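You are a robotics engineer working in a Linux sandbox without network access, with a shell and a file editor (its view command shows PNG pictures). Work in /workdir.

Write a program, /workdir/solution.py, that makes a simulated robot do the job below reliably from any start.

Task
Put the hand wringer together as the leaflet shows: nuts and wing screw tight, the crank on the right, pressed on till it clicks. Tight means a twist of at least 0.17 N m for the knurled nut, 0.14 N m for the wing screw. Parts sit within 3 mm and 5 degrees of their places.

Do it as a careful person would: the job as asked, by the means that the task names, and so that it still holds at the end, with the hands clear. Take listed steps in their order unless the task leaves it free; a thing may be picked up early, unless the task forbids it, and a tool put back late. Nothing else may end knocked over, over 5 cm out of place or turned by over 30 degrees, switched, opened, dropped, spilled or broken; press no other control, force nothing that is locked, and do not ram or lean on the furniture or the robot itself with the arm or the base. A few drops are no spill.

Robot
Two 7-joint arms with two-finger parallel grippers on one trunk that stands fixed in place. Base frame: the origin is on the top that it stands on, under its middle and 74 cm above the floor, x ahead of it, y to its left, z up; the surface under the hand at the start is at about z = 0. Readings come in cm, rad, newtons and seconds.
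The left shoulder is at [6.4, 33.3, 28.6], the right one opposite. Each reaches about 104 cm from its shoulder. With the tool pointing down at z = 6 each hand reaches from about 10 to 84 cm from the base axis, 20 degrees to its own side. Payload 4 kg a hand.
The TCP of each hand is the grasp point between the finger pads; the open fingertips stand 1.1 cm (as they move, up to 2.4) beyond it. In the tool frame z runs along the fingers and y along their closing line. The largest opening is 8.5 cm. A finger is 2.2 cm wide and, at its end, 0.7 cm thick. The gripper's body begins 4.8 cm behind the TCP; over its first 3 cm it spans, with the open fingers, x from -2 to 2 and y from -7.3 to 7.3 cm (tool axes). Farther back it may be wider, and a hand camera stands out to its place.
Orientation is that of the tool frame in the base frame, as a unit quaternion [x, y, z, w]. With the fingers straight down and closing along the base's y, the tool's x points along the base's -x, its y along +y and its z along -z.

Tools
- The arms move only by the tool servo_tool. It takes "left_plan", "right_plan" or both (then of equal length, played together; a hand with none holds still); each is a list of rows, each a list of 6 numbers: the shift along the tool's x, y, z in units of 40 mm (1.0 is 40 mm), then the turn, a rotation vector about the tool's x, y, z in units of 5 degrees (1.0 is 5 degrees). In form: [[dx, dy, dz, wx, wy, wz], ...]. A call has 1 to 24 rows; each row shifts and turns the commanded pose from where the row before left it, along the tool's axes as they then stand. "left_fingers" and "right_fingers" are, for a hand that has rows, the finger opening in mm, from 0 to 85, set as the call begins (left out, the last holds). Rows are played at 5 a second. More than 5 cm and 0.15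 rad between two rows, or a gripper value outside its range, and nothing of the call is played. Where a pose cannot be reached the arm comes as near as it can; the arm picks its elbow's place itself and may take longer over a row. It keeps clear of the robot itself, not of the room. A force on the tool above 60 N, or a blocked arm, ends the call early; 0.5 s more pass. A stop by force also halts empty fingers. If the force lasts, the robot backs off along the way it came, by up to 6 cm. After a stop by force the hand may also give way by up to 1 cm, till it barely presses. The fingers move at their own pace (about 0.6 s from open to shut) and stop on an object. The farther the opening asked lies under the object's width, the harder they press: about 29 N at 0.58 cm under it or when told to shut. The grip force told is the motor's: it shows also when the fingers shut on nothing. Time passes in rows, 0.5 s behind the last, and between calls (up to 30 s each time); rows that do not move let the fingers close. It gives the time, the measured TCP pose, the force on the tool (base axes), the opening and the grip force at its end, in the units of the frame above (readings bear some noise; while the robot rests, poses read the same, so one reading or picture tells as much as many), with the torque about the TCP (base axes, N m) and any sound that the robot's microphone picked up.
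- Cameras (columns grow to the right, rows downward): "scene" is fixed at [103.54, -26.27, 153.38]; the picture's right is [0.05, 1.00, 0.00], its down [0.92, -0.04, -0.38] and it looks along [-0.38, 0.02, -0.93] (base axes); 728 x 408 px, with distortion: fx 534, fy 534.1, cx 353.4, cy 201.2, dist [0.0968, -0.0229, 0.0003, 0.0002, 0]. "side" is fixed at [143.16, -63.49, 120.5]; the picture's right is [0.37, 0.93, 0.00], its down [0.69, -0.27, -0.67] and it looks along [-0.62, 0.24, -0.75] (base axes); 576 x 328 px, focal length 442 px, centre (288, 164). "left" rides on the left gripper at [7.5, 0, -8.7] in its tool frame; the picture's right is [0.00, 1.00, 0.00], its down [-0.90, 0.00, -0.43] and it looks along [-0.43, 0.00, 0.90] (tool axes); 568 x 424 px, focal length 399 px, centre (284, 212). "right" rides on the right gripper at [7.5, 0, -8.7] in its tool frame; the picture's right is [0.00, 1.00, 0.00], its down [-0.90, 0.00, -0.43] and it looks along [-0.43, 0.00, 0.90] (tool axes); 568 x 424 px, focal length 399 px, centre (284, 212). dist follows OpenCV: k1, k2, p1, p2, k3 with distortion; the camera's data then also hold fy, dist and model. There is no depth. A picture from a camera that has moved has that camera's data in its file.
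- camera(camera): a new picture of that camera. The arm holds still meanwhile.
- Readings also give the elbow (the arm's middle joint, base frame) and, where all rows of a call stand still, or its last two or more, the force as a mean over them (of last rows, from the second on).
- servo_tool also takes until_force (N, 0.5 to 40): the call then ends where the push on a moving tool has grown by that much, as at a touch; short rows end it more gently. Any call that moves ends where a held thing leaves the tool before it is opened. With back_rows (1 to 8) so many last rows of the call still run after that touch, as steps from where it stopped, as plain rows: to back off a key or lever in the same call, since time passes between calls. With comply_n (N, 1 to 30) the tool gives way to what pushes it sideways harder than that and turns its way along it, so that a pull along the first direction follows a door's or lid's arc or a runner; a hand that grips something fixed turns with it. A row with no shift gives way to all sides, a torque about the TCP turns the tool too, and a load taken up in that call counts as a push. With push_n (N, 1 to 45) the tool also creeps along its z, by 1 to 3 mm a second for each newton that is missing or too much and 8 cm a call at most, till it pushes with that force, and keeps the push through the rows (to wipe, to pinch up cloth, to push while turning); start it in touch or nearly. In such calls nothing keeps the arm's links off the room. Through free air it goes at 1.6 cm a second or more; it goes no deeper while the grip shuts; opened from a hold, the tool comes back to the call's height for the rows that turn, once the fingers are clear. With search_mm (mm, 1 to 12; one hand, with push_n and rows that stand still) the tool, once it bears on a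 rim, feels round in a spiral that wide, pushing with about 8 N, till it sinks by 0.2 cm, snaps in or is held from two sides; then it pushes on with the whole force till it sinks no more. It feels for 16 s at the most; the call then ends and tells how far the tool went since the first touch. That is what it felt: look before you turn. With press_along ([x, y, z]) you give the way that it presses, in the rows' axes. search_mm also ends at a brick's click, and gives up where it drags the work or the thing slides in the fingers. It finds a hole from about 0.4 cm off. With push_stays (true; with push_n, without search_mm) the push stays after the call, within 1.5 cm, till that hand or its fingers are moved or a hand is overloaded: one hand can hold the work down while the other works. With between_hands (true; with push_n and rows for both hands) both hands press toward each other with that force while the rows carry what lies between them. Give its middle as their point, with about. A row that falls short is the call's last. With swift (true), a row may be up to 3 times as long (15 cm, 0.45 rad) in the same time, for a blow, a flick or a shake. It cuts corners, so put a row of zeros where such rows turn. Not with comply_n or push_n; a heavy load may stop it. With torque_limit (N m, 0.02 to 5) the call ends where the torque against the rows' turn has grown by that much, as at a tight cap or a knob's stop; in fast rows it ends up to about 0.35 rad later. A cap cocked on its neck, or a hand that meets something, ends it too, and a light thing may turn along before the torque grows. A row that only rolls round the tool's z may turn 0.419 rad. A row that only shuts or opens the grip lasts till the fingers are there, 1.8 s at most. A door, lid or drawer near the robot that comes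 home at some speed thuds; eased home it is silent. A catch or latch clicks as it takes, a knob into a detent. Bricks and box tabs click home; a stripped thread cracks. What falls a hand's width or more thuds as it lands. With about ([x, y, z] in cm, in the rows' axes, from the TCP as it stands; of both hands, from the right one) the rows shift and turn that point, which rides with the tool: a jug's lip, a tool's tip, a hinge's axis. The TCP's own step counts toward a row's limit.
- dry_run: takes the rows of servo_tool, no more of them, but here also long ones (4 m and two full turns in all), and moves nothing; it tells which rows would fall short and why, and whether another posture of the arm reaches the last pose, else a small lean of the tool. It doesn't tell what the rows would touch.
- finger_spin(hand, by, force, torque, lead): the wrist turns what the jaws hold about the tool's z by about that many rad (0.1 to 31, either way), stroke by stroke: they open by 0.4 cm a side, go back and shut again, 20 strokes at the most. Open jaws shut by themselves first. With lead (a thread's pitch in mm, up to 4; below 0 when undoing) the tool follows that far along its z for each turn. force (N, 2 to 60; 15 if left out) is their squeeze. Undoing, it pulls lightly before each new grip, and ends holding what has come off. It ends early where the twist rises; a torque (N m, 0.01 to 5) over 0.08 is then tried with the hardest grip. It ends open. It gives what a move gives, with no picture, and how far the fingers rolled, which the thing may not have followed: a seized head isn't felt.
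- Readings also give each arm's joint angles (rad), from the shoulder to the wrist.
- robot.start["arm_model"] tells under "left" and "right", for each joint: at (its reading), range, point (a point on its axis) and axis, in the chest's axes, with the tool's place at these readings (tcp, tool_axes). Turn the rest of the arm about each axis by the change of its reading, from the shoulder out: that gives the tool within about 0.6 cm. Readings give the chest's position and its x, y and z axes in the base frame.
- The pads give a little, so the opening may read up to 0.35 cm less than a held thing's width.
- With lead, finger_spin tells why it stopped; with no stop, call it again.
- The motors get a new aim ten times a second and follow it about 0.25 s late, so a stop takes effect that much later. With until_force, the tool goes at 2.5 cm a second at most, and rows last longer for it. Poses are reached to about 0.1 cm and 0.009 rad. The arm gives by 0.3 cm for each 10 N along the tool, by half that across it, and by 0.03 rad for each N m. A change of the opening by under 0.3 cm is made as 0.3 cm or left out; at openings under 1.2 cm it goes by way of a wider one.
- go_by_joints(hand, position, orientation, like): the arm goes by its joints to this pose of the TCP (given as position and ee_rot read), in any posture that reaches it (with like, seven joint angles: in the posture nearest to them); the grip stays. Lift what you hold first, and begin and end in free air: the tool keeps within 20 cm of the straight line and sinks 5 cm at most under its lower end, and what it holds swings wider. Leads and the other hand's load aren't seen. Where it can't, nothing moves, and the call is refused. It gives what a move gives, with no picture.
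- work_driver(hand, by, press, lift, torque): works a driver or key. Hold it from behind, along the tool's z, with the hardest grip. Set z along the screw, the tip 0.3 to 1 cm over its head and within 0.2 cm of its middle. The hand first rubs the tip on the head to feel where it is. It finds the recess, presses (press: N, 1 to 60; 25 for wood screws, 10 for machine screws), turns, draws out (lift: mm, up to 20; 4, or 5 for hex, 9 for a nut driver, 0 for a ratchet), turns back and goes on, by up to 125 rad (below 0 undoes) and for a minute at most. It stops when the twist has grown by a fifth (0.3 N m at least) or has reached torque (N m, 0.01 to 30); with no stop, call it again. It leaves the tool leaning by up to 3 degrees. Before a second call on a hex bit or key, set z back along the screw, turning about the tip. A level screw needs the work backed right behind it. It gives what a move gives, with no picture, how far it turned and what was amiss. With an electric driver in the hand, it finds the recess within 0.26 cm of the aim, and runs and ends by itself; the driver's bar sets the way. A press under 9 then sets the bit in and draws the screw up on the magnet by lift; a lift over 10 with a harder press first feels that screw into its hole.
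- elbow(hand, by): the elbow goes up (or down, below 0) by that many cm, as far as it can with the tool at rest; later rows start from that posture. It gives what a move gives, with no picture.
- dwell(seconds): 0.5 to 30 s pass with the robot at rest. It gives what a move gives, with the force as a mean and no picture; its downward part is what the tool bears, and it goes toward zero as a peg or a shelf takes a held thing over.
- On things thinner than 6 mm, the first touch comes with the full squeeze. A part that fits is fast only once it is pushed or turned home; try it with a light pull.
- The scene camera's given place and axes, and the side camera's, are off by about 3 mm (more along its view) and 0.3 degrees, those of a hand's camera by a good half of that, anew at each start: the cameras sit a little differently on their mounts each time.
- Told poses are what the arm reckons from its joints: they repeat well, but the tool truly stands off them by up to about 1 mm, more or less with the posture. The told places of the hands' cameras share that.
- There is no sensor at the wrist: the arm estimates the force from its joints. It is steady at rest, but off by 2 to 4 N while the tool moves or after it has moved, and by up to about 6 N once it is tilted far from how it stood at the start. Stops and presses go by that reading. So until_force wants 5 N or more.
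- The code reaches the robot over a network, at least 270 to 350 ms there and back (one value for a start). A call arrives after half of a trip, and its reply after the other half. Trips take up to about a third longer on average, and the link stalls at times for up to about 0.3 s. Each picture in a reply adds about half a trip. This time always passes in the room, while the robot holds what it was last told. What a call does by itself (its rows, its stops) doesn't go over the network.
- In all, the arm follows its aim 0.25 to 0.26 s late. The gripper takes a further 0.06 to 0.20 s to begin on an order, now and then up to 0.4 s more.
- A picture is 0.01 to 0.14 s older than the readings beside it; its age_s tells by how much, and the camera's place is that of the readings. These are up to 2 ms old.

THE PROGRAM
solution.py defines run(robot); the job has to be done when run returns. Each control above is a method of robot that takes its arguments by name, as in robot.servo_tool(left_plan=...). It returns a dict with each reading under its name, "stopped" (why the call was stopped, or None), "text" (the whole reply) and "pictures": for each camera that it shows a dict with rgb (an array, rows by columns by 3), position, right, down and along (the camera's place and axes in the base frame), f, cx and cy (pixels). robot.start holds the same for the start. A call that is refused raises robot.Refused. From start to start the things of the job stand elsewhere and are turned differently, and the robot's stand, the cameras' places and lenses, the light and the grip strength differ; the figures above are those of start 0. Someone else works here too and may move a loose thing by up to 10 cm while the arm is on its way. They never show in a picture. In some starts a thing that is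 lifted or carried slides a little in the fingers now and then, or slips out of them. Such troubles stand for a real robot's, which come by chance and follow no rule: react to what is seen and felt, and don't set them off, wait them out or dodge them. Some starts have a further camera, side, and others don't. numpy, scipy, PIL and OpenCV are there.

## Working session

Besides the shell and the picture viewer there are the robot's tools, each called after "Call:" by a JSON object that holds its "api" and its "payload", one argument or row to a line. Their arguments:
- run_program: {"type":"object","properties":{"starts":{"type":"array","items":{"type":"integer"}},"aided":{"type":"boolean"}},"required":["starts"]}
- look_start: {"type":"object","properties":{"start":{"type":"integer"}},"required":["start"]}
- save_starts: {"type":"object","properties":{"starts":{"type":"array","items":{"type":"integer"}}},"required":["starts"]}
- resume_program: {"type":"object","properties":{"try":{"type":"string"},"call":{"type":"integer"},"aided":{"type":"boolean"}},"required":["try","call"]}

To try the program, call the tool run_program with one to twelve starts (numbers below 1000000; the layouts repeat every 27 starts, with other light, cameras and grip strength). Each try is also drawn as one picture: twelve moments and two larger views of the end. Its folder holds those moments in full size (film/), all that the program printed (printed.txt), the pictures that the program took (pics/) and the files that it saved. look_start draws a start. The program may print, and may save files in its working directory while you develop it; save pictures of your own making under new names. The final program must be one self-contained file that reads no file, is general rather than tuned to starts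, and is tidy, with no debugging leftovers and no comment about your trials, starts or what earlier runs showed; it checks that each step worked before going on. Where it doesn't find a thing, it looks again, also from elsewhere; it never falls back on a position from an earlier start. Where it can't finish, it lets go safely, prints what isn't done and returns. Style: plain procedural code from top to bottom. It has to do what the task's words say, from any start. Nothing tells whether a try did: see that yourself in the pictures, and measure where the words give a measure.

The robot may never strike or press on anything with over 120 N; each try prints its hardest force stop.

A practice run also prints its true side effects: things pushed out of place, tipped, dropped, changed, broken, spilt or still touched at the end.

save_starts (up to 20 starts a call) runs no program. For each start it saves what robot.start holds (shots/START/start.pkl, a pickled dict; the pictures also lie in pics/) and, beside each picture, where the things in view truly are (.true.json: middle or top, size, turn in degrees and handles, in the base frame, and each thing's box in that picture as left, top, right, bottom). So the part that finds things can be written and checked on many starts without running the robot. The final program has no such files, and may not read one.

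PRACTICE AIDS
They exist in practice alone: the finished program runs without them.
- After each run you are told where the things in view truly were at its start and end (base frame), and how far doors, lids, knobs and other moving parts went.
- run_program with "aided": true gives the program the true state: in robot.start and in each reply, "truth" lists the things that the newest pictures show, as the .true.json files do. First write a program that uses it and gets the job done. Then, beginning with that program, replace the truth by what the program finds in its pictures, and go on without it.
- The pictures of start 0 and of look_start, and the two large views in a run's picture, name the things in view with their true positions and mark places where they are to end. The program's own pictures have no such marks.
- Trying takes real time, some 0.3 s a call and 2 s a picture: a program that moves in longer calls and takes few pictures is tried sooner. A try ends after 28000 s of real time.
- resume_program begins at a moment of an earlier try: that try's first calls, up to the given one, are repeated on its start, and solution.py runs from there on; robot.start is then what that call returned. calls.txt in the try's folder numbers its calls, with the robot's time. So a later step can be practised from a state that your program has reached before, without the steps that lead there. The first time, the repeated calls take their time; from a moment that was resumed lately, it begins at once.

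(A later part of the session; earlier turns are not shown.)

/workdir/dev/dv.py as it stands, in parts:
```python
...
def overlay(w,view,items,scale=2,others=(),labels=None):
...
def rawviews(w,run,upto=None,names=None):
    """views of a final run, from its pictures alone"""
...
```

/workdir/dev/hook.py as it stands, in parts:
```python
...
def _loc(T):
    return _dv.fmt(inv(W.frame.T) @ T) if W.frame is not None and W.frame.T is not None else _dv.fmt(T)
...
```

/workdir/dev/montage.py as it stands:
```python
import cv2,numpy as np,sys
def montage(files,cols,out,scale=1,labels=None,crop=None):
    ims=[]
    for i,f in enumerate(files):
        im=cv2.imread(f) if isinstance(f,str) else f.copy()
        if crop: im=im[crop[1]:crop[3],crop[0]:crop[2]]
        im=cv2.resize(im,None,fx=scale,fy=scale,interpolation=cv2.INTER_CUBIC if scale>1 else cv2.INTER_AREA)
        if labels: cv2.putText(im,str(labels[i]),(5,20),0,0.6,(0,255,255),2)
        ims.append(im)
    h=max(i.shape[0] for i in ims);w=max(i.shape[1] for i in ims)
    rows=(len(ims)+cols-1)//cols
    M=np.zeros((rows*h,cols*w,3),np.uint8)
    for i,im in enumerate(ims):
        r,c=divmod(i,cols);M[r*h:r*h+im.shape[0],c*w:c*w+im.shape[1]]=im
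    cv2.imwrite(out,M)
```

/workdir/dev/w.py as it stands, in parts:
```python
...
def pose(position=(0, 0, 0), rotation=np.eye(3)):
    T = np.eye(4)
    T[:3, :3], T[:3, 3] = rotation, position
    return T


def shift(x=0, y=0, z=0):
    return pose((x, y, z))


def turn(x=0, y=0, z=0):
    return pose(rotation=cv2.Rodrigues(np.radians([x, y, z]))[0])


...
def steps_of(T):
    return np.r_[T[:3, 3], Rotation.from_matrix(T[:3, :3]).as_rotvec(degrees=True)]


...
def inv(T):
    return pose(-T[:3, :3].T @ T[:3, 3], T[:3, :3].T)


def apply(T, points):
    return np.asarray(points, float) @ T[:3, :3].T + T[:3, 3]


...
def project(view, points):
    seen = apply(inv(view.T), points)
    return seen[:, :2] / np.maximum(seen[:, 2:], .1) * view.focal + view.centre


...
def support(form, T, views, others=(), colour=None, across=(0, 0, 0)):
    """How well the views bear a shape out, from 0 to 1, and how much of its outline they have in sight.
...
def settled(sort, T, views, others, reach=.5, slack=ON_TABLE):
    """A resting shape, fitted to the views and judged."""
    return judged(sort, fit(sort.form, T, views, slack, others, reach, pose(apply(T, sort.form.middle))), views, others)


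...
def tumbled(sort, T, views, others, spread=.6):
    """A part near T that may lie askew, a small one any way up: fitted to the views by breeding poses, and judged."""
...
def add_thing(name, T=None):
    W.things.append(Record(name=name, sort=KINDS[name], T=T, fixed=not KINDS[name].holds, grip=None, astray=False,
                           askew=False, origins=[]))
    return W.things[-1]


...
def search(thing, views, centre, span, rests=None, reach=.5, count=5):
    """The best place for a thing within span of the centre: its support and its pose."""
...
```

View /workdir/v/a.png

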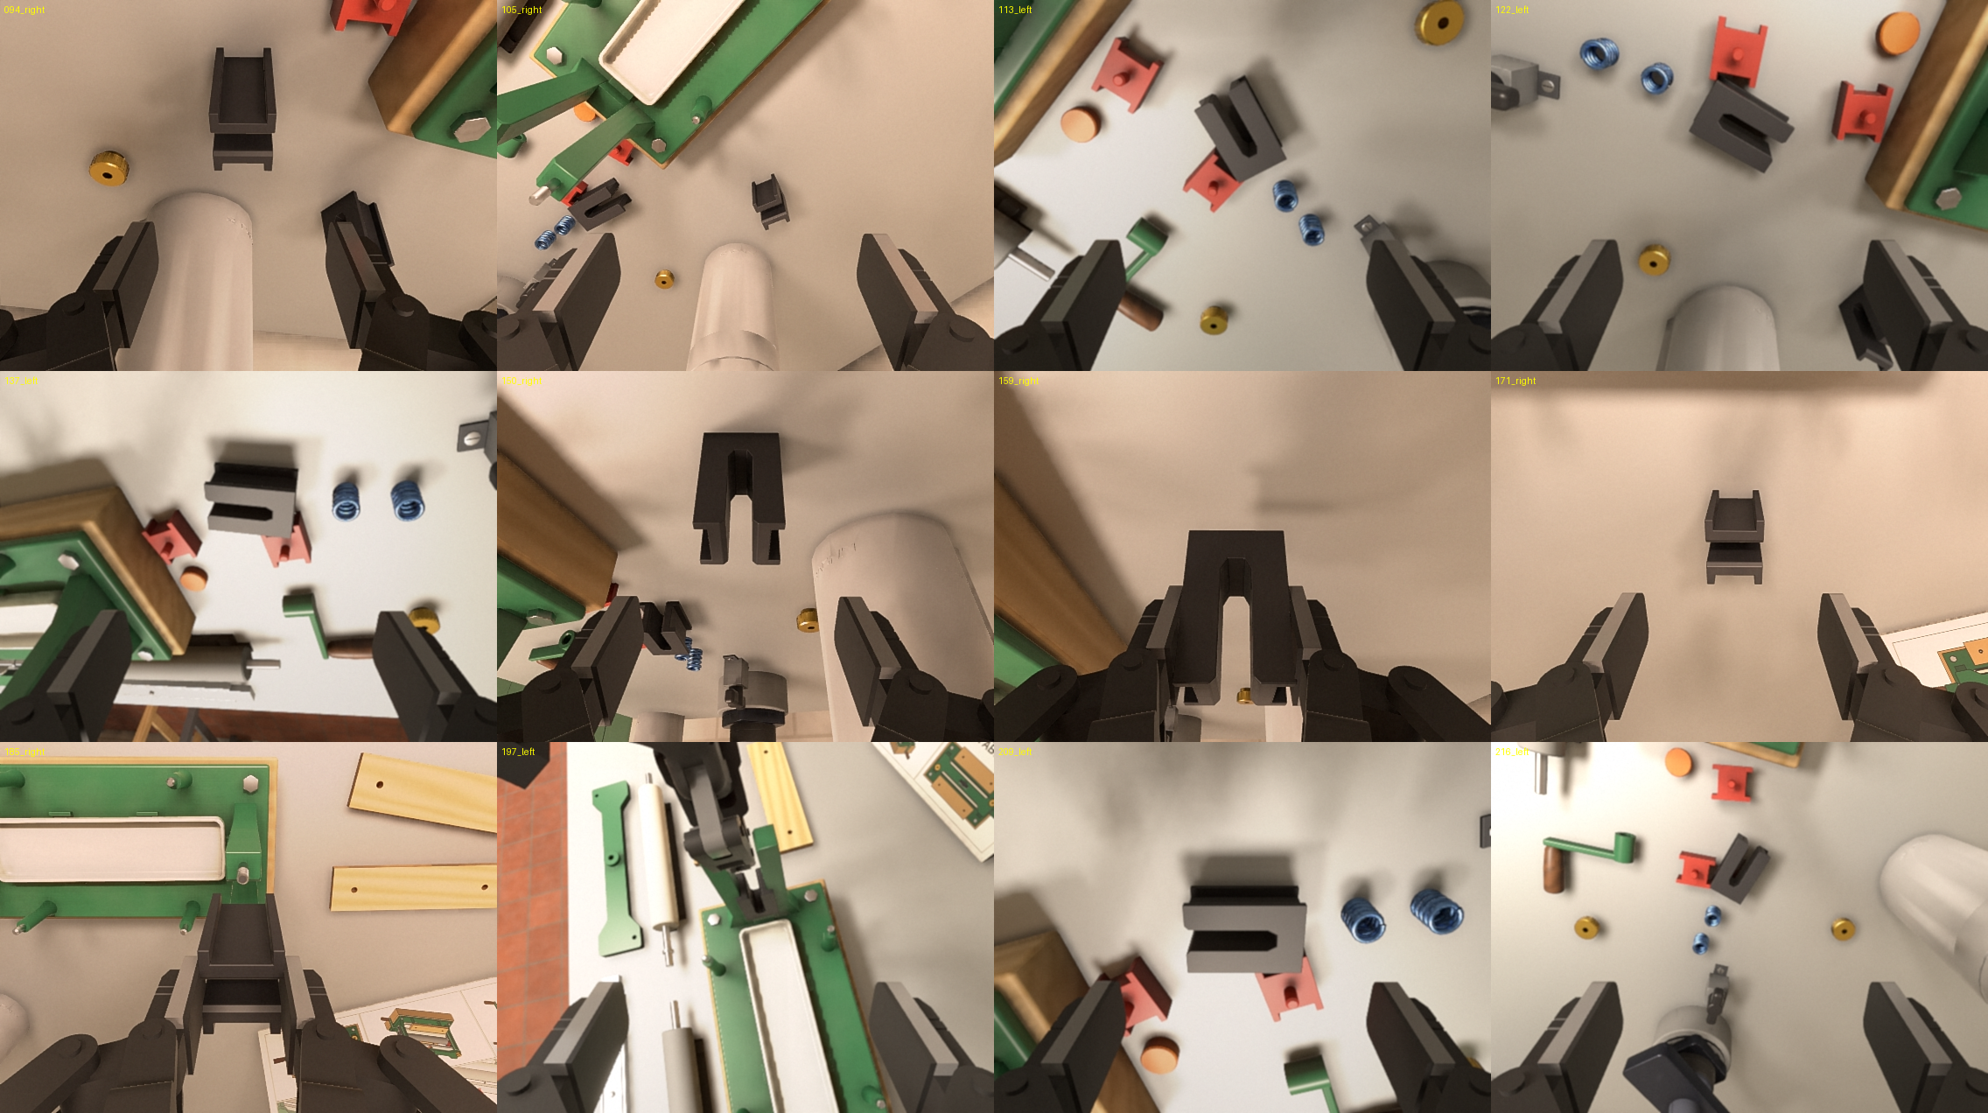

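```bash
cd /workdir; cat src/c_seeing.py; sed -n 1,190p src/b_parts.py
```

```text
# ---------------------------------------------------------------- finding shapes in pictures

# hue from and to (degrees), least and most saturation, least and most brightness (the table's is 1)
COLOURS = {'green': (95, 175, .14, 1, .1, 2), 'red': (345, 374, .33, 1, .15, 2), 'blue': (195, 240, .2, 1, .1, 2),
           'orange': (14, 36, .3, 1, .3, 2), 'brass': (30, 62, .38, 1, .15, 2), 'wood': (22, 56, .17, .75, .4, 2),
           'black': (0, 360, 0, .25, 0, .56), 'pale': (0, 360, 0, .22, .45, 9), 'glare': (0, 360, 0, .4, 1.25, 9)}
FINGER_COLOUR = (57, 51, 43)


def balanced(image, tint):
    """A picture's colours with the table as white. A channel that is burnt out counts as at least as bright as the others."""
    burnt, image = image > 247, image / tint
    level = np.where(burnt.all(2), image.max(2), (image * ~burnt).sum(2) / np.maximum((~burnt).sum(2), 1))
    image = np.maximum(image, burnt * level[..., None])
    pixels = image[::3, ::3].reshape(-1, 3)
    grey = pixels[(np.ptp(pixels, axis=1) < .25 * pixels.max(1)) & (pixels.max(1) > 70)]
    return np.float32(image / (np.median(grey, 0) if len(grey) > 200 else 180))


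def view_of(shot, bodies, tint=1.):
    """A picture without its distortion, its camera, and the bodies of the robot that stand in it."""
    rgb, focal, centre = shot['rgb'], shot['f'], np.array([shot['cx'], shot['cy']]) - .5
    if 'dist' in shot:
        lens = np.array([[focal, 0, centre[0]], [0, shot.get('fy', focal), centre[1]], [0, 0, 1]])
        grid = cv2.initUndistortRectifyMap(lens, np.array(shot['dist']), None, np.c_[lens[:, 0], (0, focal, 0), lens[:, 2]],
                                           rgb.shape[1::-1], cv2.CV_32FC1)
        rgb = cv2.remap(rgb, *grid, cv2.INTER_CUBIC, borderMode=cv2.BORDER_REPLICATE)
    image = cv2.GaussianBlur(rgb.astype(np.float32), (0, 0), .7)
    change = np.hypot(*[np.linalg.norm(np.gradient(image, axis=axis), axis=2) for axis in (0, 1)])
    axes = Rotation.from_matrix(np.array([shot['right'], shot['down'], shot['along']]).T).as_matrix()
    hsv = cv2.cvtColor(balanced(image, tint), cv2.COLOR_RGB2HSV)
    grain = max(2., 2 * np.median(change[image.min(2) < 245]))
    corners = cv2.cornerMinEigenVal(hsv[..., 2], 3) > .0003
    window = (int(8 * focal / max(shot['position'][2], 20)),) * 2
    printed = cv2.blur(np.float32(corners & (hsv[..., 1] < .3) & (hsv[..., 2] > .6)), window) > .17
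    return Record(image=image, hsv=hsv, grain=grain, printed=printed, focal=focal, centre=centre,
                  size=np.array(rgb.shape[1::-1]), T=pose(shot['position'], axes), bodies=bodies)


def project(view, points):
    seen = apply(inv(view.T), points)
    return seen[:, :2] / np.maximum(seen[:, 2:], .1) * view.focal + view.centre


def on_level(view, pixels, z):
    rays = np.c_[(pixels - view.centre) / view.focal, np.ones(len(pixels))] @ view.T[:3, :3].T
    return view.T[:3, 3] + rays * (z - view.T[2, 3]) / np.minimum(rays[:, 2:], -.05)


def in_sight(view, points, others=()):
    pixels = project(view, points)
    seen = ((pixels > 4) & (pixels < view.size - 5)).all(1)
    seen[seen] = ~hidden(points[seen], view.T[:3, 3], view.bodies + list(others))
    return seen


def coloured(view, colour, pixels):
    columns, rows = np.round(pixels).astype(int).T
    if colour == 'print':
        return view.printed[rows, columns]
    first, last, *limits = COLOURS[colour]
    hue, saturation, value = view.hsv[rows, columns].T
    last = last + 12 * (view.image[rows, columns, 0] > 247)
    return (((hue - first) % 360 <= last - first) & (saturation >= limits[0]) & (saturation <= limits[1])
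            & (value >= limits[2]) & (value <= limits[3]))


def facing(form, eye):
    """The edge points that make an outline or a sharp edge toward the eye."""
    one, other = ((eye - form.points) * form.ones).sum(1), ((eye - form.points) * form.others).sum(1)
    return np.flatnonzero((one * other < 0) | (form.sharp & (one > 0) & (other > 0)))


def outline(view, form, T, others):
    some = facing(form, apply(inv(T), view.T[:3, 3]))
    return some[in_sight(view, apply(T, form.points[some]), [(form, T)] + list(others))]


def nearest_edges(view, form, T, some, reach):
    """For each edge point: the way across its edge in the picture, how far off an edge shows, and how clearly."""
    pixels = project(view, apply(T, form.points[some]))
    along = unit(project(view, apply(T, form.points[some] + .01 * form.tangents[some])) - pixels)
    across = np.c_[along[:, 1], -along[:, 0]]
    steps = np.arange(-np.ceil(reach) - 1, np.ceil(reach) + 1.1, .5)
    lines = [cv2.remap(view.image, np.float32((pixels + side * along)[:, None] + steps[:, None] * across[:, None]),
                       None, cv2.INTER_LINEAR, borderMode=cv2.BORDER_REPLICATE) for side in (-1.5, 0, 1.5)]
    change = np.linalg.norm(sum(lines)[:, 2:] - sum(lines)[:, :-2], axis=2) / 3
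    askew = np.linalg.norm(lines[2] - lines[0], axis=2)[:, 2:-2] / 3
    before, peak, after, steps = change[:, :-2], change[:, 1:-1], change[:, 2:], steps[2:-2]
    clear = np.where((peak > before) & (peak >= after) & (peak > view.grain) & (askew < .6 * peak), peak, 0)
    best = np.arange(len(some)), (clear / (clear + 12) * np.exp(-.5 * (steps / reach) ** 2)).argmax(1)
    offsets = steps[best[1]] + .25 * (before - after)[best] / np.minimum((before + after - 2 * peak)[best], -1e-6)
    return across, np.where(clear[best] > 0, offsets, 0), clear[best] / (clear[best] + 8)


def pixels_per_cm(view, form, T):
    return view.focal / np.linalg.norm(apply(T, form.middle) - view.T[:3, 3])


def fit(form, T, views, slack, others=(), reach=.5, pivot=None):
    """Moves a shape onto its edges in the views. slack: how far it may be off along and about the pivot's axes."""
    pivot = T if pivot is None else pivot
    stiffness, step = np.diag(1 / np.maximum(slack, 1e-3) ** 2), np.zeros(6)

    def placed(change):
        return pivot @ twist(change) @ inv(pivot) @ T

    for stage, share in enumerate((1, .7, .45, .25, .12, 0)):
        if stage % 3 == 0:
            outlines = [(view, outline(view, form, placed(step), others)) for view in views]
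        rows = []
        for view, some in outlines:
            if len(some) > 3:
                span = max(1.5, share * reach * pixels_per_cm(view, form, T))
                across, offsets, weights = nearest_edges(view, form, placed(step), some, span)
                at = np.array([(project(view, apply(placed(step + nudge), form.points[some])) * across).sum(1)
                               for nudge in np.r_[np.zeros((1, 6)), np.eye(6) * .01]])
                rows.append(np.c_[(at[1:] - at[0]).T / .01, offsets, weights * min(1, 9 / np.sqrt(len(some))),
                                  np.full(len(some), span)])
        if not rows:
            break
        slopes, (offsets, weights, spans) = np.concatenate(rows)[:, :6], np.concatenate(rows)[:, 6:].T
        change = np.zeros(6)
        for width in (1, .5, .3):
            trusted = slopes.T * (weights ** 2 / (1 + ((offsets - slopes @ change) / (width * spans)) ** 2))
            change = np.linalg.solve(trusted @ slopes + stiffness, trusted @ offsets - stiffness @ step)
        step = step + change
    return placed(step)


def support(form, T, views, others=(), colour=None, across=(0, 0, 0)):
    """How well the views bear a shape out, from 0 to 1, and how much of its outline they have in sight.

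    With across, edges that run that way do not count."""
    found, tinted, in_view = [], [], 0.
    for view in views:
        some = outline(view, form, T, others)
        if len(some) > 3:
            span = 1 + .03 * pixels_per_cm(view, form, T)
            _, offsets, weights = nearest_edges(view, form, T, some, span)
            found += list(((weights > 0) & (np.abs(offsets) < span))[np.abs(form.tangents[some] @ (across @ T[:3, :3])) < .7])
            in_view = max(in_view, len(some) / len(facing(form, apply(inv(T), view.T[:3, 3]))))
            if colour:
                points = apply(T, form.inner)
                pixels = project(view, points[in_sight(view, points, others)])
                tinted += list(coloured(view, colour, pixels) | (colour == 'brass') & coloured(view, 'glare', pixels))
    if not found:
        return 0., 0.
    return np.mean(found) * (min(1., np.mean(tinted) / .75) if len(tinted) > 5 else 1.), in_view


def edge_pixels(view):
    """The edges of a picture: pixels, and the way they run."""
    slopes = [np.int16(cv2.Sobel(view.image, cv2.CV_32F, *order)) for order in ((1, 0), (0, 1))]
    rows, columns = np.nonzero(cv2.Canny(*slopes, 5 * view.grain, 8 * view.grain, L2gradient=True))
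    dx, dy = (slope[rows, columns].astype(float) for slope in slopes)
    channel = np.arange(len(rows)), (dx ** 2 + dy ** 2).argmax(1)
    return np.c_[columns, rows].astype(float), unit(np.c_[-dy[channel], dx[channel]])


def candidates(sort, rest, views, centre, span, others):
    """Poses of a shape that rests so, within span of the centre: the likeliest by its level edges and its colour first."""
    form = sort.form
    cell = float(np.clip(form.radius / 20, .16, .35))
    some = facing(form, apply(inv(rest), (0, 0, 1000)))
    some = some[~hidden(form.points[some], apply(inv(rest), (0, 0, 1000)), [(form, np.eye(4))])]
    tangents = form.tangents[some] @ rest[:3, :3].T
    level = np.random.default_rng(0).permutation(np.flatnonzero(np.abs(tangents[:, 2]) < .3))[:90]
    edges, ways = apply(rest, form.points[some][level]), bearing_of(tangents[level].T)
    inner = apply(rest, form.inner[:0 if sort.colour == 'pale' else 24])
    points, layer = np.r_[edges, inner], max(1.5, form.radius / 6)
    heights = np.r_[np.round(edges[:, 2] * 2) / 2, np.round(inner[:, 2] / layer) * layer]
    border = int(np.linalg.norm(points[:, :2], axis=1).max() / cell) + 2
    inside = 2 * int(span / cell) + 1
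    size, corner = inside + 2 * border, np.array(centre[:2]) - (inside // 2 + border) * cell
    grid = corner + cell * np.indices((size, size)).reshape(2, -1).T
    coarse = corner + 4 * cell * (np.indices((size // 4 + 1,) * 2).reshape(2, -1).T + .5)
    maps = {}
    for z in set(heights):
        hits, looks = np.zeros((13, size, size), np.uint8), np.zeros((size, size), np.uint8)
        for view in views:
            seen = in_sight(view, np.c_[coarse, np.full(len(coarse), z)], others).reshape(size // 4 + 1, -1)
            seen = seen.repeat(4, 0).repeat(4, 1)[:size, :size]
            looks += seen
            if z in heights[:len(edges)]:
                if not hasattr(view, 'edges'):
                    view.edges = edge_pixels(view)
                spots = on_level(view, view.edges[0], z)
                runs = bearing_of((on_level(view, view.edges[0] + view.edges[1], z) - spots).T) / 15
                i, j = np.round((spots[:, :2] - corner) / cell).astype(int).T
                keep = (i >= 0) & (j >= 0) & (i < size) & (j < size)
                marks = np.zeros((12, size, size), np.uint8)
                for side in (-.5, .5):
                    marks[np.round(runs[keep] + side).astype(int) % 12, i[keep], j[keep]] = 1
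                hits[:12] += np.array([cv2.dilate(mark, np.ones((3, 3))) for mark in marks]) * seen
            if z in heights[len(edges):]:
                pixels = project(view, np.c_[grid[seen.ravel()], np.full(seen.sum(), z)])
                hits[12][seen] += coloured(view, sort.colour, np.clip(pixels, 0, view.size - 1))
        maps[z] = np.uint8((hits + np.float32(.1)) / (looks + np.float32(.3)) * 40)
    turns = sort.turns if rest[2, 2] > .99 else 1
    yaws = np.arange(0, 360 / turns, np.degrees(1.5 / (border - 2))) if turns else [0.]
    best, best_yaw = np.zeros((inside, inside), np.uint16), np.zeros((inside, inside))
    for yaw in yaws:
        score = np.zeros((inside, inside), np.uint16)
        cues = np.r_[np.round((ways + yaw) / 15).astype(int) % 12, np.full(len(inner), 12)]
        cells = np.round(apply(turn(z=yaw), points)[:, :2] / cell).astype(int) + border
        for (i, j), z, cue in zip(cells, heights, cues):
            score += maps[z][cue, i:i + inside, j:j + inside] * np.uint8(3 if cue == 12 else 1)
        best_yaw[score > best] = yaw
        best = np.maximum(best, score)
    while best.any():
        i, j = np.unravel_index(best.argmax(), best.shape)
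        yield shift(*(corner + cell * (np.array([i, j]) + border))) @ turn(z=best_yaw[i, j]) @ rest
        clear = int(min(1.5, form.radius) / cell)
        best[max(0, i - clear):i + clear + 1, max(0, j - clear):j + clear + 1] = 0


ON_TABLE = (1, 1, .02, .1, .1, 15)


def judged(sort, T, views, others):
    """A find's support, how much of it is in sight, and its pose. Long edges are common, so its ends have to show too."""
    score, in_view = support(sort.form, T, views, others, sort.colour)
    if sort.long and in_view > .6:
        ends, ends_in_view = support(sort.form, T, views, others, across=T[:3, 0])
        score = min(score, ends + .3 if ends_in_view else .45)
    return score, in_view, T


def settled(sort, T, views, others, reach=.5, slack=ON_TABLE):
    """A resting shape, fitted to the views and judged."""
    return judged(sort, fit(sort.form, T, views, slack, others, reach, pose(apply(T, sort.form.middle))), views, others)


def all_pixels(view, stride=1):
    return np.indices(view.size[::-1])[::-1, ::stride, ::stride].transpose(1, 2, 0)


def patches(view, colour, known, others):
    """Where the view shows patches of a colour, apart from the known bodies: on the table or on the others."""
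    grid, eye = all_pixels(view, 2), view.T[:3, 3]
    mask = np.uint8(coloured(view, colour, grid.reshape(-1, 2))).reshape(grid.shape[:2])
    cell = 2 * eye[2] / view.focal
    kernel = np.ones((int(.5 / cell) + 1,) * 2, np.uint8)
    mask = cv2.morphologyEx(mask, cv2.MORPH_CLOSE, kernel)
    mask[mask > 0] = ~hidden(on_level(view, grid[mask > 0], 0), eye, view.bodies + known)
    _, _, sizes, centres = cv2.connectedComponentsWithStats(cv2.morphologyEx(mask, cv2.MORPH_OPEN, kernel))
    spots = []
    for area, centre in zip(sizes[1:, 4] * cell ** 2, centres[1:]):
        if .7 < area < 90:
            ray = np.linspace(eye, on_level(view, 2 * centre[None], 0)[0], 200)[1:]
            spots.append(ray[~hidden(ray, eye, others)][-1] + 1.2 * unit(ray[0] - ray[1]))
    return spots


def cue_maps(view, colour, point, others):
    """How far each pixel is from an edge, for eight ways that it may run, and from the colour; and whether
    something hides what lies there as deep in the picture as the point."""
    (pixels, runs), (breadth, height), coarse = edge_pixels(view), view.size, all_pixels(view, 4)
    marks, (columns, rows) = np.ones((9, height, breadth), np.uint8), np.int32(pixels.T)
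    for side in (-.5, .5):
        marks[np.round(bearing_of(runs.T) / 22.5 + side).astype(int) % 8, rows, columns] = 0
    marks[8] = ~coloured(view, colour, all_pixels(view).reshape(-1, 2)).reshape(height, breadth)
    rays = np.insert((coarse.reshape(-1, 2) - view.centre) / view.focal, 2, 1, axis=1)
< truncated lines 265-287 >
...e views by breeding poses, and judged."""
    form, chance, middle = sort.form, np.random.default_rng(0), apply(T, sort.form.middle)
    maps = [cue_maps(view, sort.colour, middle, others) for view in views]
    ends_first = np.argsort(chance.uniform(size=len(form.points)) * (.4 + sort.long * np.abs(form.tangents[:, 0])))
    some, count = ends_first[:max(120, len(form.points) // 6)], 1500
    levers = np.sqrt(form.radius ** 2 - (form.high - form.middle) ** 2) + .3
    angles = min(spread, 1.5) * 3 / levers if sort.long else 9
    axes = T[:3, :3] @ Rotation.from_rotvec(chance.normal(size=(count, 3)) * angles).as_matrix()
    middles, best = middle + chance.normal(size=(count, 3)) * spread, []
    for blur in np.geomspace(.6 + spread / 3, .08, 16):
        family, count = 1 + 1600 // count, int(count * .72)
        strides = chance.normal(size=(len(axes), family, 6)) * chance.uniform(0, blur, (len(axes), family, 1))
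        strides[:, 0] = 0
        middles = (middles[:, None] + strides[..., :3]).reshape(-1, 3)
        axes = axes.repeat(family, 0) @ Rotation.from_rotvec(strides[..., 3:].reshape(-1, 3) * 1.5 / levers).as_matrix()
        scores = sum(likeness(form, some, axes, middles, view, cues, blur) for view, cues in zip(views, maps))
        scores -= np.maximum(-(axes[:, 2] @ (form.points[some] - form.middle).T).min(1) - middles[:, 2], 0)
        scores -= sort.long * (axes[:, 2, 2] < -.3)
        heirs = scores.reshape(-1, family).argmax(1) + np.arange(0, len(scores), family)
        heirs = heirs[np.argsort(-scores[heirs])[:count]]
        axes, middles = axes[heirs], middles[heirs]
    starts = [pose(middle, rotation) for rotation, middle in zip(axes, middles)]
    for _ in range(3 if sort.long and spread < 1 else 1):
        best += [judged(sort, fit(form, T @ pose(-form.middle), views, (.25, .25, .25, 6, 4, 4), others, .2 + sort.long / 8, T),
                        views, others) for T in starts]
        best = [max(best, key=lambda one: one[0] - sort.long * min(.1, np.arccos(np.clip(one[2][2, 2], -1, 1)) / 6))]
        starts = [shift(z=z) @ best[0][2] @ pose(form.middle) @ turn(x=roll) for roll in range(-24, 25, 12) for z in (-.5, 0, .5)]
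    return best[0]


# ---------------------------------------------------------------- the wringer and the robot, as shapes

POST_X, POST_TOP, STUD_Y, PIN_X, PIN_Y, PIN_TOP, ROLLER_Z = 13., 20.47, 2.25, 7.5, 6.21, 11.52, 9.75

FRAME = shape(
    [box((-15.95, 15.95), (-7.97, 7.97), (0, 4.25)), box((-15.15, 15.15), (-7.35, 7.35), (4.25, 5.48))]
    + mirrored([np.r_[box((12.03, 13.97), (1.32, 3.07), (5.4, 19.98)), box((12.03, 13.97), (1.58, 3.07), (POST_TOP,))],
                np.r_[box((12.03, 13.97), (3.07, 4.18), (5.4,)), box((12.03, 13.97), (3.07, 3.08), (8.84,))],
                box((3.04, 4.96), (3.07, 3.42), (5.4, 6.)),
                rod([(.59, 5.4), (.59, 10.14)], PIN_X, PIN_Y),
                rod([(.29, 10.14), (.29, 11.37), (.17, PIN_TOP)], PIN_X, PIN_Y, 12),
                rod([(.72, 5.4), (.72, 5.98)], 13.5, 5.8, 6)])
    + mirrored([box((12.03, 13.97), (-1.32, 1.32), (5.4, 7.86)), box((11.18, 12.03), (-1.18, 1.18), (5.4, 6.))], 'x')
    + [rod([(.3, POST_TOP), (.3, 22.63), (.2, 22.73)], end * POST_X, end * STUD_Y, 12) for end in (1, -1)],
    spacing=.4)
LEAFLET = shape([apply(turn(x=60), box((-21, 21), (0, 30.2), (-.2, 0)))], spacing=1.)
PAN = shape([box((-10.8, 10.8), (-2.7, 2.7), (0, .2))] + mirrored([box((-10.5, 10.5), (2.69, 2.9), (0, 1.57))], 'y')
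            + mirrored([box((10.79, 11), (-2.4, 2.4), (0, 1.57))], 'x')
            + mirrored([np.r_[box((10.5,), (2.69, 2.9), (0, 1.57)), box((10.79, 11), (2.4,), (0, 1.57)),
                              box((10.85,), (2.75,), (0, 1.57))]]), spacing=.3)
BEARING = shape([box((-1.45, 1.45), (-1.24, 1.24), (0, 1.4))]
                + mirrored([np.r_[box((-1.45, 1.45), (.55, 1.24), (1.4,)), box((-1.45, 1.45), (.7, 1.24), (5.65,))]], 'y')
                + mirrored([box((1.07, 1.45), (1.24, 1.79), (0, 5.65))]), spacing=.2)
ROLLER_SOLIDS = [along_x(rod([(1.7, -11.36), (1.8, -11.26), (1.8, 11.26), (1.7, 11.36)], sides=32)),
                 along_x(rod([(.49, -14.75), (.49, 14.75)], sides=16))]
SHORT_ROLLER = shape(ROLLER_SOLIDS, spacing=.4)
LONG_ROLLER = shape(ROLLER_SOLIDS + [along_x(rod([(.73, 14.68), (.73, 15.)], sides=16)),
                                     along_x(rod([(.49, 15.), (.49, 16.73)], sides=16))], spacing=.4)
BLOCK = shape([box((-1.45, 1.45), (-1.24, 1.24), (0, 1.78)), rod([(.35, 1.78), (.35, 2.88), (.25, 3.)], sides=16)]
              + mirrored([box((1.07, 1.45), (1.24, 1.79), (0, 1.78))]), spacing=.2)
SPRING = shape([rod([(.72, 0), (.82, .2), (.82, 2.), (.72, 2.2)])], [(0, 0, 0, .58), (0, 0, 2.2, .58)], spacing=.2)
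BAR = shape([box((-14.47, 14.47), (-1.14, 1.14), (0, .9)), box((-11.9, 11.9), (-1.66, 1.66), (.22, .68)),
             rod([(.25, .9), (.25, 1.5)], sides=12)])
PAD = shape([rod([(1.18, 0), (1.18, .9), (1.06, 1.)])], [(0, 0, 0, .3)], spacing=.2)
TOP_BAR = shape([box((-9.55, 9.55), (-1.65, 1.65), (0, 1.15)), rod([(1.15, 1.15), (1.15, 2.)])]
                + mirrored([np.r_[box((9.55,), (-1.65, 1.65), (0, 1.15)), box((11.5, 14.52), (-3.09, 3.09), (0, 1.15))]], 'x'),
                [(0, 0, 2., .43), (POST_X, STUD_Y, 1.15, .34), (-POST_X, -STUD_Y, 1.15, .34)])
NUT = shape([rod([(.85, 0), (.85, .5)]), rod([(1.14, .5), (1.23, .59), (1.23, 1.51), (1.14, 1.6)])],
            [(0, 0, 0, .33), (0, 0, 1.6, .33)], spacing=.2)
BALL = rod([(np.cos(angle), np.sin(angle)) for angle in np.radians(range(-75, 76, 30))], sides=12)
WING_SCREW = shape([rod([(.86, 0), (.86, 2.28), (.76, 2.38)]), rod([(.4, -2.8), (.4, 0)], sides=12),
                    (box((-1.87, 1.87), (-.28, .28), (1.14, 1.97))[:, None] + .3 * BALL).reshape(-1, 3)], spacing=.2)
HOLDER = shape([box((-1.18, 1.18), (-1.18, 1.18), (0, 3.15))])
BOARD = shape([box((-10, 10), (-2.6, 2.6), (0, 1.1))], [(PIN_X, 0, 1.1, .34), (-PIN_X, 0, 1.1, .34)])
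CRANK = shape([along_x(rod([(.98, 0), (.98, 2.61)])), box((2., 2.58), (0, 7.55), (-.6, .6)),
               along_x(rod([(.76, 2.58), (.98, 5.), (.96, 7.25), (.7, 7.5)], 6.81))], spacing=.2)
CRANK.inner = np.r_[box((.5, 1.3, 2.1), (-.5, 0, .5), (0,)), box((2.3,), np.arange(1, 6, .33), (.2,))]
CRADLE = shape([box((-10, 10), (-2.5, 2.5), (0, .4))] + mirrored([box((8.2, 9.4), (1, 2.4), (.4, 1.5))]), spacing=.5)

HANDS = ('right', 'left')
OPEN, UPPER_ARM, FOREARM, WRIST = 8.5, 42.1, 31.4, 31.
CAMERA = pose((7.5, 0, -8.7), Rotation.from_matrix([[0, -.9026, -.4304], [1, 0, 0], [0, -.4304, .9026]]).as_matrix())
POLE = shift(-.3, 0, 11) @ turn(y=-14.7)
TRUNK = shape([rod([(4.6, 0), (4.6, 3), (3.4, 10)], sides=12), apply(POLE, box((-9, 5.5), (-2.7, 2.7), (-2.5, 0))),
               apply(POLE, rod([(2.4, 0), (2.4, 80)], sides=12))], spacing=1.)
LIMB = shape([rod([(2.5, -4.6), (4.8, -2), (4.8, 14), (2.5, 16.6)], sides=10)], spacing=2.)


def tips_of(opening):
    """How far the fingertips stand beyond the TCP."""
    return np.sqrt(5.75 ** 2 - (opening / 2 - .57) ** 2) - 3.32


def finger(inner, outer, tip, half=1.1):
    angles = np.radians([0, 22.5, 45, 67.5, 90])
    outline = [(half, tip - 3.73)] + list(zip(half - .48 + .48 * np.cos(angles), tip - .48 + .48 * np.sin(angles)))
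    return np.concatenate([box((-x, x), (inner, outer), (z,)) for x, z in outline])


@lru_cache(None)
def hand_shape(millimetres):
    """The gripper at this opening, with its camera and the wrist, in the tool frame."""
    y, tip = millimetres / 20, tips_of(millimetres / 10)
    pivot = tip - 4.43

    def link(half, *joints):
        return np.concatenate([along_x(rod([(.6, -half), (.6, half)], *joint, sides=8)) for joint in joints])

    return shape(mirrored([finger(y, y + .68, tip),
                           np.r_[box((-.8, .8), (y + .6,), (tip - .4,)), box((-.8, .8), (y + .6, y + 1.35), (tip - 1.6, pivot))],
                           link(1.95, (y + .75, pivot), (1.27, -7.75)),
                           link(1.4, (y + .75, pivot), (y + 2.65, pivot - .4), (6.3, -6.2 - .62 * y), (3.1, -8.4))], 'y')
                 + [np.r_[box((-2, 2), (-2, 2), (-4.8,)), box((-2, 2), (-4.2, 4.2), (-7.8,))],
                    rod([(4.2, -7.8), (4.8, -14), (4.8, -36)], sides=12), box((-5.5, -3), (-2, 2), (-8.3, -12.2)),
                    box((3, 10), (-1.4, 1.4), (-9.4, -12)), box((8, 10), (-1.4, 1.4), (-8.2, -9.4)),
                    box((3.3, 8.2), (-4.7, 4.7), (-13.3, -17))], spacing=.5)


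def hand_at(opening, T):
    return hand_shape(round(min(opening, OPEN) * 10)), T


def resting(form, x=0, y=0, z=0):
    """A shape turned so, on the table."""
    return shift(z=-apply(turn(x, y, z), form.corners)[:, 2].min()) @ turn(x, y, z)


def grips(width, place, rolls=(0, 180), slides=(0,), leans=(0, 12, -12, 24, -24, 36, -36), bite=.6, cost=0., axes=np.eye(4)):
    """Ways to hold a part for its seat: tool poses in its axes, with the fingertips bite beyond the place."""
    return [Record(width=width, cost=cost + abs(lean) / 12 + abs(slide), seats=True,
                   T=shift(*place) @ axes @ turn(z=roll) @ shift(slide) @ turn(y=lean) @ DOWN @ shift(z=bite - tips_of(width)))
            for slide in slides for roll in rolls for lean in leans]


def tipping_grips(form, width, place, rolls=(0, 180), seats=()):
    """Ways to hold a part from all round, with the fingertips clear of each side on which it may lie.

    seats: the leans that also do for its seat."""
    holds = []
    for roll, lean in itertools.product(rolls, range(-180, 180, 15)):
        corners = apply(turn(z=-roll) @ shift(*-np.array(place)), form.corners)
        T = turn(y=lean) @ DOWN @ shift(z=.6 - tips_of(width))
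        tips = apply(T, finger(0, 0, tips_of(width)))
        back = np.where(T[:3, 2] > .45, np.minimum(corners.max(0) - .18 - tips.max(0), 0),
                        np.where(T[:3, 2] < -.45, np.maximum(corners.min(0) + .18 - tips.min(0), 0), 0))
        holds.append(Record(width=width, cost=4., seats=abs(lean) in seats, T=shift(*place) @ turn(z=roll) @ pose(back) @ T))
    return holds


def pinches(width, way, xs=(0,), ys=(0,), zs=(0,)):
    """Places where the fingers can close on a part that way."""
    return [(width, place, np.array(way)) for place in box(xs, ys, zs)]


def round_pinches(width, axis, **places):
    return [pinch for angle in range(0, 180, 15) for pinch in pinches(width, (aligned(axis) @ turn(z=angle))[:3, 0], **places)]


def kind(form, colour, holds=(), pinches=(), turns=2, ready=(np.eye(4),), sides=({},), twin=None, mark=None):
    """turns: how often it looks the same in a turn (0: always); ready: how it is laid out at first; sides: how it can
    lie on the table; twin: a turn that leaves its outline the same; mark: the edges that tell it from its twin."""
    if twin is not None and mark is None:
        holds = holds + [Record(**{**vars(hold), 'T': twin @ hold.T}) for hold in holds if hold.seats]
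    return Record(form=form, colour=colour, holds=holds, pinches=pinches, turns=turns, ready=ready, twin=twin,
                  mark=None if mark is None else only(form, mark), rests=[resting(form, **angles) for angles in sides],
                  poses=np.array([hold.T for hold in holds]), long=bool(holds) and form.radius > 8)


def round_kind(form, colour, width, height, **options):
    holds = grips(width, (0, 0, height), ALL_ROUND, (0, .45, -.45)) + tipping_grips(form, width, form.middle, ALL_ROUND)
    places = round_pinches(width, Z, zs=[form.middle[2]]) + pinches(form.high[2], Z, zs=[form.middle[2]])
    return kind(form, colour, holds, places, 0, **{'sides': ({}, dict(y=90)), **options})


def slide_kind(form, colour, height, aside, middle, heights):
    holds = (grips(2.9, (0, 0, height), ACROSS) + grips(3.58, (0, 0, aside), slides=(1, -1), cost=2)
             + tipping_grips(form, 2.9, (0, 0, middle), ACROSS) + tipping_grips(form, 3.58, (0, 0, middle)))
    places = (pinches(2.9, X, zs=heights) + pinches(3.58, Y, (-1.1, 1.1), zs=heights)
              + pinches(form.high[2], Z, zs=[form.middle[2]]))
    return kind(form, colour, holds, places, sides=({}, dict(x=90), dict(y=90), dict(x=180)))


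X, Y, Z = np.eye(3)
ACROSS, ALL_ROUND, ALONG = (90, 270), range(0, 360, 15), np.arange(-8.4, 8.5, 2.8)
KINDS = {
    'frame': kind(FRAME, 'green'),
    'leaflet': kind(LEAFLET, 'print', turns=1, ready=[shift(z=.6)]),
    'cradle': kind(CRADLE, 'black'),
    'holder': kind(HOLDER, 'black'),
    'top bar': kind(TOP_BAR, 'green', grips(3.3, (0, 0, .85)),
                    pinches(3.3, Y, ALONG, zs=[.6]) + pinches(1.15, Z, (-3, 3), zs=[.58])),
    'feed board': kind(BOARD, 'wood', grips(5.2, (0, 0, .85)),
                       pinches(5.2, Y, ALONG, zs=[.55]) + pinches(1.1, Z, (-3, 0, 3), (-1.5, 1.5), [.55])),
    'long roller': kind(LONG_ROLLER, 'pale', grips(3.6, (0, 0, 0), bite=1.1), round_pinches(3.6, X, xs=ALONG), 1,
                        [shift(z=2.2)], twin=turn(z=180), mark=LONG_ROLLER.points[:, 0] > 14.6),
    'short roller': kind(SHORT_ROLLER, 'pale', grips(3.6, (0, 0, 0), slides=(0, 1.3, -1.3), bite=1.1),
                         round_pinches(3.6, X, xs=ALONG), ready=[shift(z=2.2)]),
    'drip pan': kind(PAN, 'pale', grips(5.8, (0, 0, 1.)),
                     pinches(5.8, Y, ALONG, zs=[.8]) + pinches(.2, Y, ALONG, (-2.8, 2.8), [1.])),
    'pressure bar': kind(BAR, 'pale', grips(3.35, (0, 0, .8)),
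                         pinches(3.35, Y, ALONG, zs=[.45]) + pinches(.9, Z, (-2.2, 2.2), zs=[.45])),
    'crank': kind(CRANK, 'green', [hold for y in (3., 3.8) for hold in grips(
        .58, (2.29, y, 0), leans=(0, 14, -14, 22, -22), bite=.35, cost=y / 3, axes=turn(x=180) @ turn(z=90))],
        pinches(.58, X, [2.29], (2.6, 4.2)) + pinches(1.2, Z, [2.29], [3.4]) + round_pinches(1.96, X, xs=[1.])
        + round_pinches(1.95, X, xs=[5.8], ys=[6.81]), 1, [resting(CRANK), resting(CRANK, x=180)], (dict(x=180),)),
    'pressure block': slide_kind(BLOCK, 'red', 1.1, 1.1, .9, [.9]),
    'spring': round_kind(SPRING, 'blue', 1.7, 1.6, twin=shift(z=2.2) @ turn(x=180)),
    'thrust pad': round_kind(PAD, 'orange', 2.35, .85, twin=shift(z=1) @ turn(x=180),
                             mark=np.linalg.norm(PAD.points, axis=1) < .5),
    'knurled nut': round_kind(NUT, 'brass', 2.46, 1.1, sides=({}, dict(y=90), dict(x=180))),
    'bearing block': slide_kind(BEARING, 'black', 4.95, 4.5, 2.8, (.9, 2.8, 4.7)),
    'wing screw': kind(WING_SCREW, 'black', grips(1.72, (0, 0, 1.5))
                       + grips(4.4, (0, 0, 1.7), ACROSS, cost=1) + tipping_grips(WING_SCREW, 4.4, (0, 0, 1.55), ACROSS, (45, 60)),
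                       pinches(1.72, Y, zs=[1.2]) + pinches(4.35, X, zs=[1.55]) + round_pinches(.8, Z, zs=[-1.5]),
                       2, [shift(z=3.15)], (dict(x=90), dict(x=180))),
}
PAIRS = ('feed board', 'pressure block', 'spring', 'knurled nut', 'bearing block')
STANDS = {'long roller': 'cradle', 'short roller': 'cradle', 'wing screw': 'holder'}
```

```bash
cd /workdir; cat dev/build.sh; cat src/a_geometry.py | sed -n 1,204p; ls runs/039_start87; grep -n -i "bearing\|pressure block" runs/039_start87/*.txt | head
```

```text
#!/bin/bash
cd /workdir
cat src/[a-z]_*.py > dev/w.py
if [ "$1" = final ]; then grep -vE '^\s*(log|_truth)\(' dev/w.py > solution.py; else cat dev/w.py dev/hook.py ${1:+dev/$1.py} > solution.py; fi
"""Puts the hand wringer together as its leaflet shows.

Lengths are in cm and angles in degrees; a pose is a 4 x 4 matrix in the robot's base frame.
The wringer's own axes: x to its right (the crank's end), y to its back, z up from the table.
"""
import itertools
import re
from contextlib import suppress
from functools import lru_cache
from types import SimpleNamespace as Record

import cv2
import numpy as np
from scipy.spatial import ConvexHull
from scipy.spatial.transform import Rotation


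class Stuck(Exception):
    """A step that cannot be done."""


class Mishap(Exception):
    """Something went otherwise than planned; the step can be tried again."""


# ---------------------------------------------------------------- poses

def unit(vectors):
    vectors = np.asarray(vectors, float)
    return vectors / (np.linalg.norm(vectors, axis=-1, keepdims=True) + 1e-12)


def pose(position=(0, 0, 0), rotation=np.eye(3)):
    T = np.eye(4)
    T[:3, :3], T[:3, 3] = rotation, position
    return T


def shift(x=0, y=0, z=0):
    return pose((x, y, z))


def turn(x=0, y=0, z=0):
    return pose(rotation=cv2.Rodrigues(np.radians([x, y, z]))[0])


def twist(step):
    """The pose made of a shift and a rotation vector; steps_of undoes it."""
    return shift(*step[:3]) @ turn(*step[3:])


def steps_of(T):
    return np.r_[T[:3, 3], Rotation.from_matrix(T[:3, :3]).as_rotvec(degrees=True)]


def dot(a, b):
    return (a * b).sum(-1, keepdims=True)


def inv(T):
    return pose(-T[:3, :3].T @ T[:3, 3], T[:3, :3].T)


def apply(T, points):
    return np.asarray(points, float) @ T[:3, :3].T + T[:3, 3]


def apart(A, B):
    """Distance and angle between two poses."""
    step = steps_of(inv(A) @ B)
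    return np.linalg.norm(step[:3]), np.linalg.norm(step[3:])


def bearing_of(vector):
    return np.degrees(np.arctan2(vector[1], vector[0]))


def aligned(axis):
    """The shortest turn that brings z onto the axis."""
    normal = np.cross((0, 0, 1), unit(axis))
    return turn(*unit(normal + (1e-9, 0, 0)) * np.degrees(np.arccos(np.clip(unit(axis)[2], -1, 1))))


DOWN = turn(x=180)


# ---------------------------------------------------------------- shapes: unions of convex solids

def box(xs, ys, zs):
    return np.array(list(itertools.product(xs, ys, zs)), float)


def rod(profile, x=0, y=0, sides=24):
    """An upright round solid from its (radius, height) pairs."""
    angles = (np.arange(sides) + .5) * 2 * np.pi / sides
    return np.concatenate([np.c_[x + r * np.cos(angles), y + r * np.sin(angles), np.full(sides, z)]
                           for r, z in profile])


def along_x(corners):
    return corners[:, [2, 0, 1]]


def mirrored(solids, axes='xy'):
    for axis in axes:
        solids = solids + [corners * np.where(np.arange(3) == 'xy'.index(axis), -1, 1) for corners in solids]
    return solids


def depth_in(planes, points):
    """How far the points lie outside a solid; below 0 inside."""
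    return (points @ planes[:, :3].T + planes[:, 3]).max(1)


def shape(solids, holes=(), spacing=.25):
    """The solids' planes, and points along their outer edges. holes: (x, y, z, radius), underneath if z is 0."""
    planes, edges = [], []
    for corners in solids:
        hull = ConvexHull(corners)
        planes.append(np.unique(hull.equations.round(5), axis=0))
        normals = hull.equations[:, :3]
        for face, neighbours in enumerate(hull.neighbors):
            for k, other in enumerate(neighbours):
                if other > face and normals[face] @ normals[other] < .9995:
                    a, b = corners[np.delete(hull.simplices[face], k)]
                    count = max(1, round(np.linalg.norm(b - a) / spacing))
                    edges += [(a + (b - a) * (i + .5) / count, unit(b - a), normals[face], normals[other])
                              for i in range(count)]
    points, tangents, ones, others = np.array(edges).transpose(1, 0, 2)
    cosine = (ones * others).sum(1)
    outer = np.ones(len(points), bool)
    for one, other in ((ones, others), (others, ones)):
        onward = unit(one - cosine[:, None] * other)
        for probe in (points + .03 * onward - .004 * other, points + .03 * one):
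            for solid in planes:
                outer &= depth_in(solid, probe) > 0
    edges = list(np.array(edges)[outer])
    for x, y, z, radius in holes:
        face = (0, 0, 1 if z else -1)
        edges += [(spoke * radius + (x, y, z), np.cross(spoke, face), face, face) for spoke in rod([(1, 0)], sides=12)]
    points, tangents, ones, others = np.array(edges).transpose(1, 0, 2)
    cosine = (ones * others).sum(1)
    corners = np.concatenate(solids)
    low, high = corners.min(0), corners.max(0)
    inner = np.random.default_rng(0).uniform(low, high, (12000, 3))
    inner = inner[np.min([depth_in(solid, inner) for solid in planes], 0) < -.05][:80]
    return Record(planes=planes, bounds=np.array([(s.min(0), s.max(0)) for s in solids]), corners=corners,
                  middle=(low + high) / 2, radius=np.linalg.norm(high - low) / 2, low=low, high=high,
                  points=points, tangents=tangents, ones=ones, others=others, inner=inner,
                  sharp=(cosine < .8) | (cosine > .9999))


def only(form, keep):
    """A shape with just some of its edge points."""
    kept = {name: getattr(form, name)[keep] for name in ('points', 'tangents', 'ones', 'others', 'sharp')}
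    return Record(**{**vars(form), **kept})


def gap(body, others, enough=2.):
    """The least distance between a (shape, pose) and several others, told up to enough."""
    least = enough
    for other in others:
        if np.linalg.norm(apply(body[1], body[0].middle) - apply(other[1], other[0].middle)) \
                > body[0].radius + other[0].radius + least:
            continue
        for (one, A), (two, B) in ((body, other), (other, body)):
            points = apply(inv(B) @ A, one.points)
            points = points[((points > two.low - least) & (points < two.high + least)).all(1)]
            if len(points):
                close = ((points.max(0) > two.bounds[:, 0] - least) & (points.min(0) < two.bounds[:, 1] + least))
                for k in np.flatnonzero(close.all(1)):
                    least = min(least, depth_in(two.planes[k], points).min())
    return least


def overlap(body, others):
    """The share of a body that lies inside others."""
    inside = np.zeros(len(body[0].inner), bool)
    for form, T in others:
        points = apply(inv(T) @ body[1], body[0].inner)
        for planes in form.planes if ((points > form.low) & (points < form.high)).all(1).any() else ():
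            inside |= depth_in(planes, points) < 0
    return inside.mean()


def hidden(points, eye, bodies):
    """Which points the bodies hide from the eye."""
    covered = np.zeros(len(points), bool)
    for form, T in bodies:
        starts, end = apply(inv(T), points), apply(inv(T), eye)
        lengths = np.linalg.norm(end - starts, axis=1)
        rays = (end - starts) / lengths[:, None]
        middles = form.bounds.mean(1) - end
        radii = np.linalg.norm(np.ptp(form.bounds, axis=1), axis=1) / 2
        near = (middles ** 2).sum(1) - (rays @ middles.T) ** 2 < radii ** 2
        for k in np.flatnonzero(near.any(0)):
            planes, some = form.planes[k], np.flatnonzero(near[:, k] & ~covered)
            slope = rays[some] @ planes[:, :3].T
            cut = -(starts[some] @ planes[:, :3].T + planes[:, 3] + .01) / np.where(slope == 0, 1e-9, slope)
            enters = np.where(slope < 0, cut, .08).max(1, initial=.08)
            covered[some] = enters < np.minimum(np.where(slope >= 0, cut, np.inf).min(1), lengths[some])
    return covered


calls.txt
film
film.png
pics
printed.txt
solution.py
runs/039_start87/printed.txt:1:Stopped: something has been moved near the bearing block. Not in place: top bar, feed board, feed board, long roller, short roller, pressure bar, crank, pressure block, pressure block, spring, spring, thrust pad, knurled nut, knurled nut, bearing block, wing screw
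```

```bash
cd /workdir; cat > dev/t87.py <<'E'
import sys; sys.path.insert(0,'/workdir/dev')
import dv, w, numpy as np, cv2
from montage import montage
run='/workdir/runs/039_start87'
V={v.n:v for v in dv.rawviews(w,run,names=[10,13,18,21,25,29,38,44,49,209,216,220,228,237,247])}
W=w.W; w.log=print
fr=w.add_thing('frame',w.shift(39.59,-31.16)@w.turn(z=135)); W.frame=fr
b=w.add_thing('bearing block'); 
views=[V[220],V[228],V[237]]
g=w.shift(17,-16.8,1.5)@w.pose(-b.sort.form.middle)
askew,iv,T=w.tumbled(b.sort,g,views,[])
print('askew',askew,iv,w._loc(T))
level,rest=w.search(b,views,w.apply(T,b.sort.form.middle),2.5,[*b.sort.ready,*b.sort.rests],.3,3)
print('level',level,w._loc(rest))
for TT in (T,rest):
  for n in (209,247,220,228,237):
    s,iv,T2=w.settled(b.sort,TT,[V[n]],[],slack=(.3,.3,.02,.1,.1,3))
    print(n,round(s,2),round(iv,2),'edges',np.round(w.support(b.sort.form,T2,[V[n]]),2),w.steps_of(w.inv(TT)@T2).round(2))
v=V[209]
pts=w.apply(rest,b.sort.form.inner);px=w.project(v,pts).round().astype(int)
print(np.percentile(v.hsv[px[:,1],px[:,0]],[10,25,50,75,90],axis=0))
ims=[dv.overlay(w,V[n],[(b.sort.form,rest)],1) for n in (209,220,228,237)]
cv2.imwrite('/workdir/v/a.png',np.vstack([np.hstack(ims[:2]),np.hstack(ims[2:])]))
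E
python3 dev/t87.py
```

```text
askew 0.7694877505567929 0.8820375335120644 [28.93  4.95  1.35] [110.86  89.85 -85.37]
level 0.7438752783964365 [28.93  4.93  1.43] [-13.48  90.   150.27]
209 0.16 0.78 edges [0.75 0.78] [ 0.   -0.03  0.01 -0.32  0.01 -0.  ]
247 0.17 0.78 edges [0.74 0.78] [ 0.   -0.    0.02 -0.36  0.01 -0.  ]
220 0.75 0.88 edges [0.75 0.88] [ 0.    0.01  0.03 -0.28  0.   -0.  ]
228 0.83 0.88 edges [0.83 0.88] [ 0.   -0.01 -0.01 -0.02 -0.    0.  ]
237 0.76 0.79 edges [0.76 0.79] [ 0.   -0.02  0.01  0.21  0.   -0.  ]
209 0.16 0.78 edges [0.75 0.78] [ 0.01 -0.08  0.02 -0.37  0.01  0.  ]
247 0.17 0.78 edges [0.73 0.78] [ 0.01 -0.06  0.02 -0.43  0.01  0.  ]
220 0.75 0.88 edges [0.75 0.88] [ 0.    0.01  0.05 -0.26  0.   -0.  ]
228 0.83 0.88 edges [0.83 0.88] [ 0.   -0.04 -0.01  0.   -0.    0.  ]
237 0.76 0.79 edges [0.76 0.79] [ 0.    0.03 -0.    0.38  0.01 -0.  ]
[[ 24.39   0.02   0.11]
 [ 30.06   0.02   0.16]
 [335.46   0.03   0.62]
 [341.68   0.18   0.65]
 [348.27   0.33   0.66]]
```

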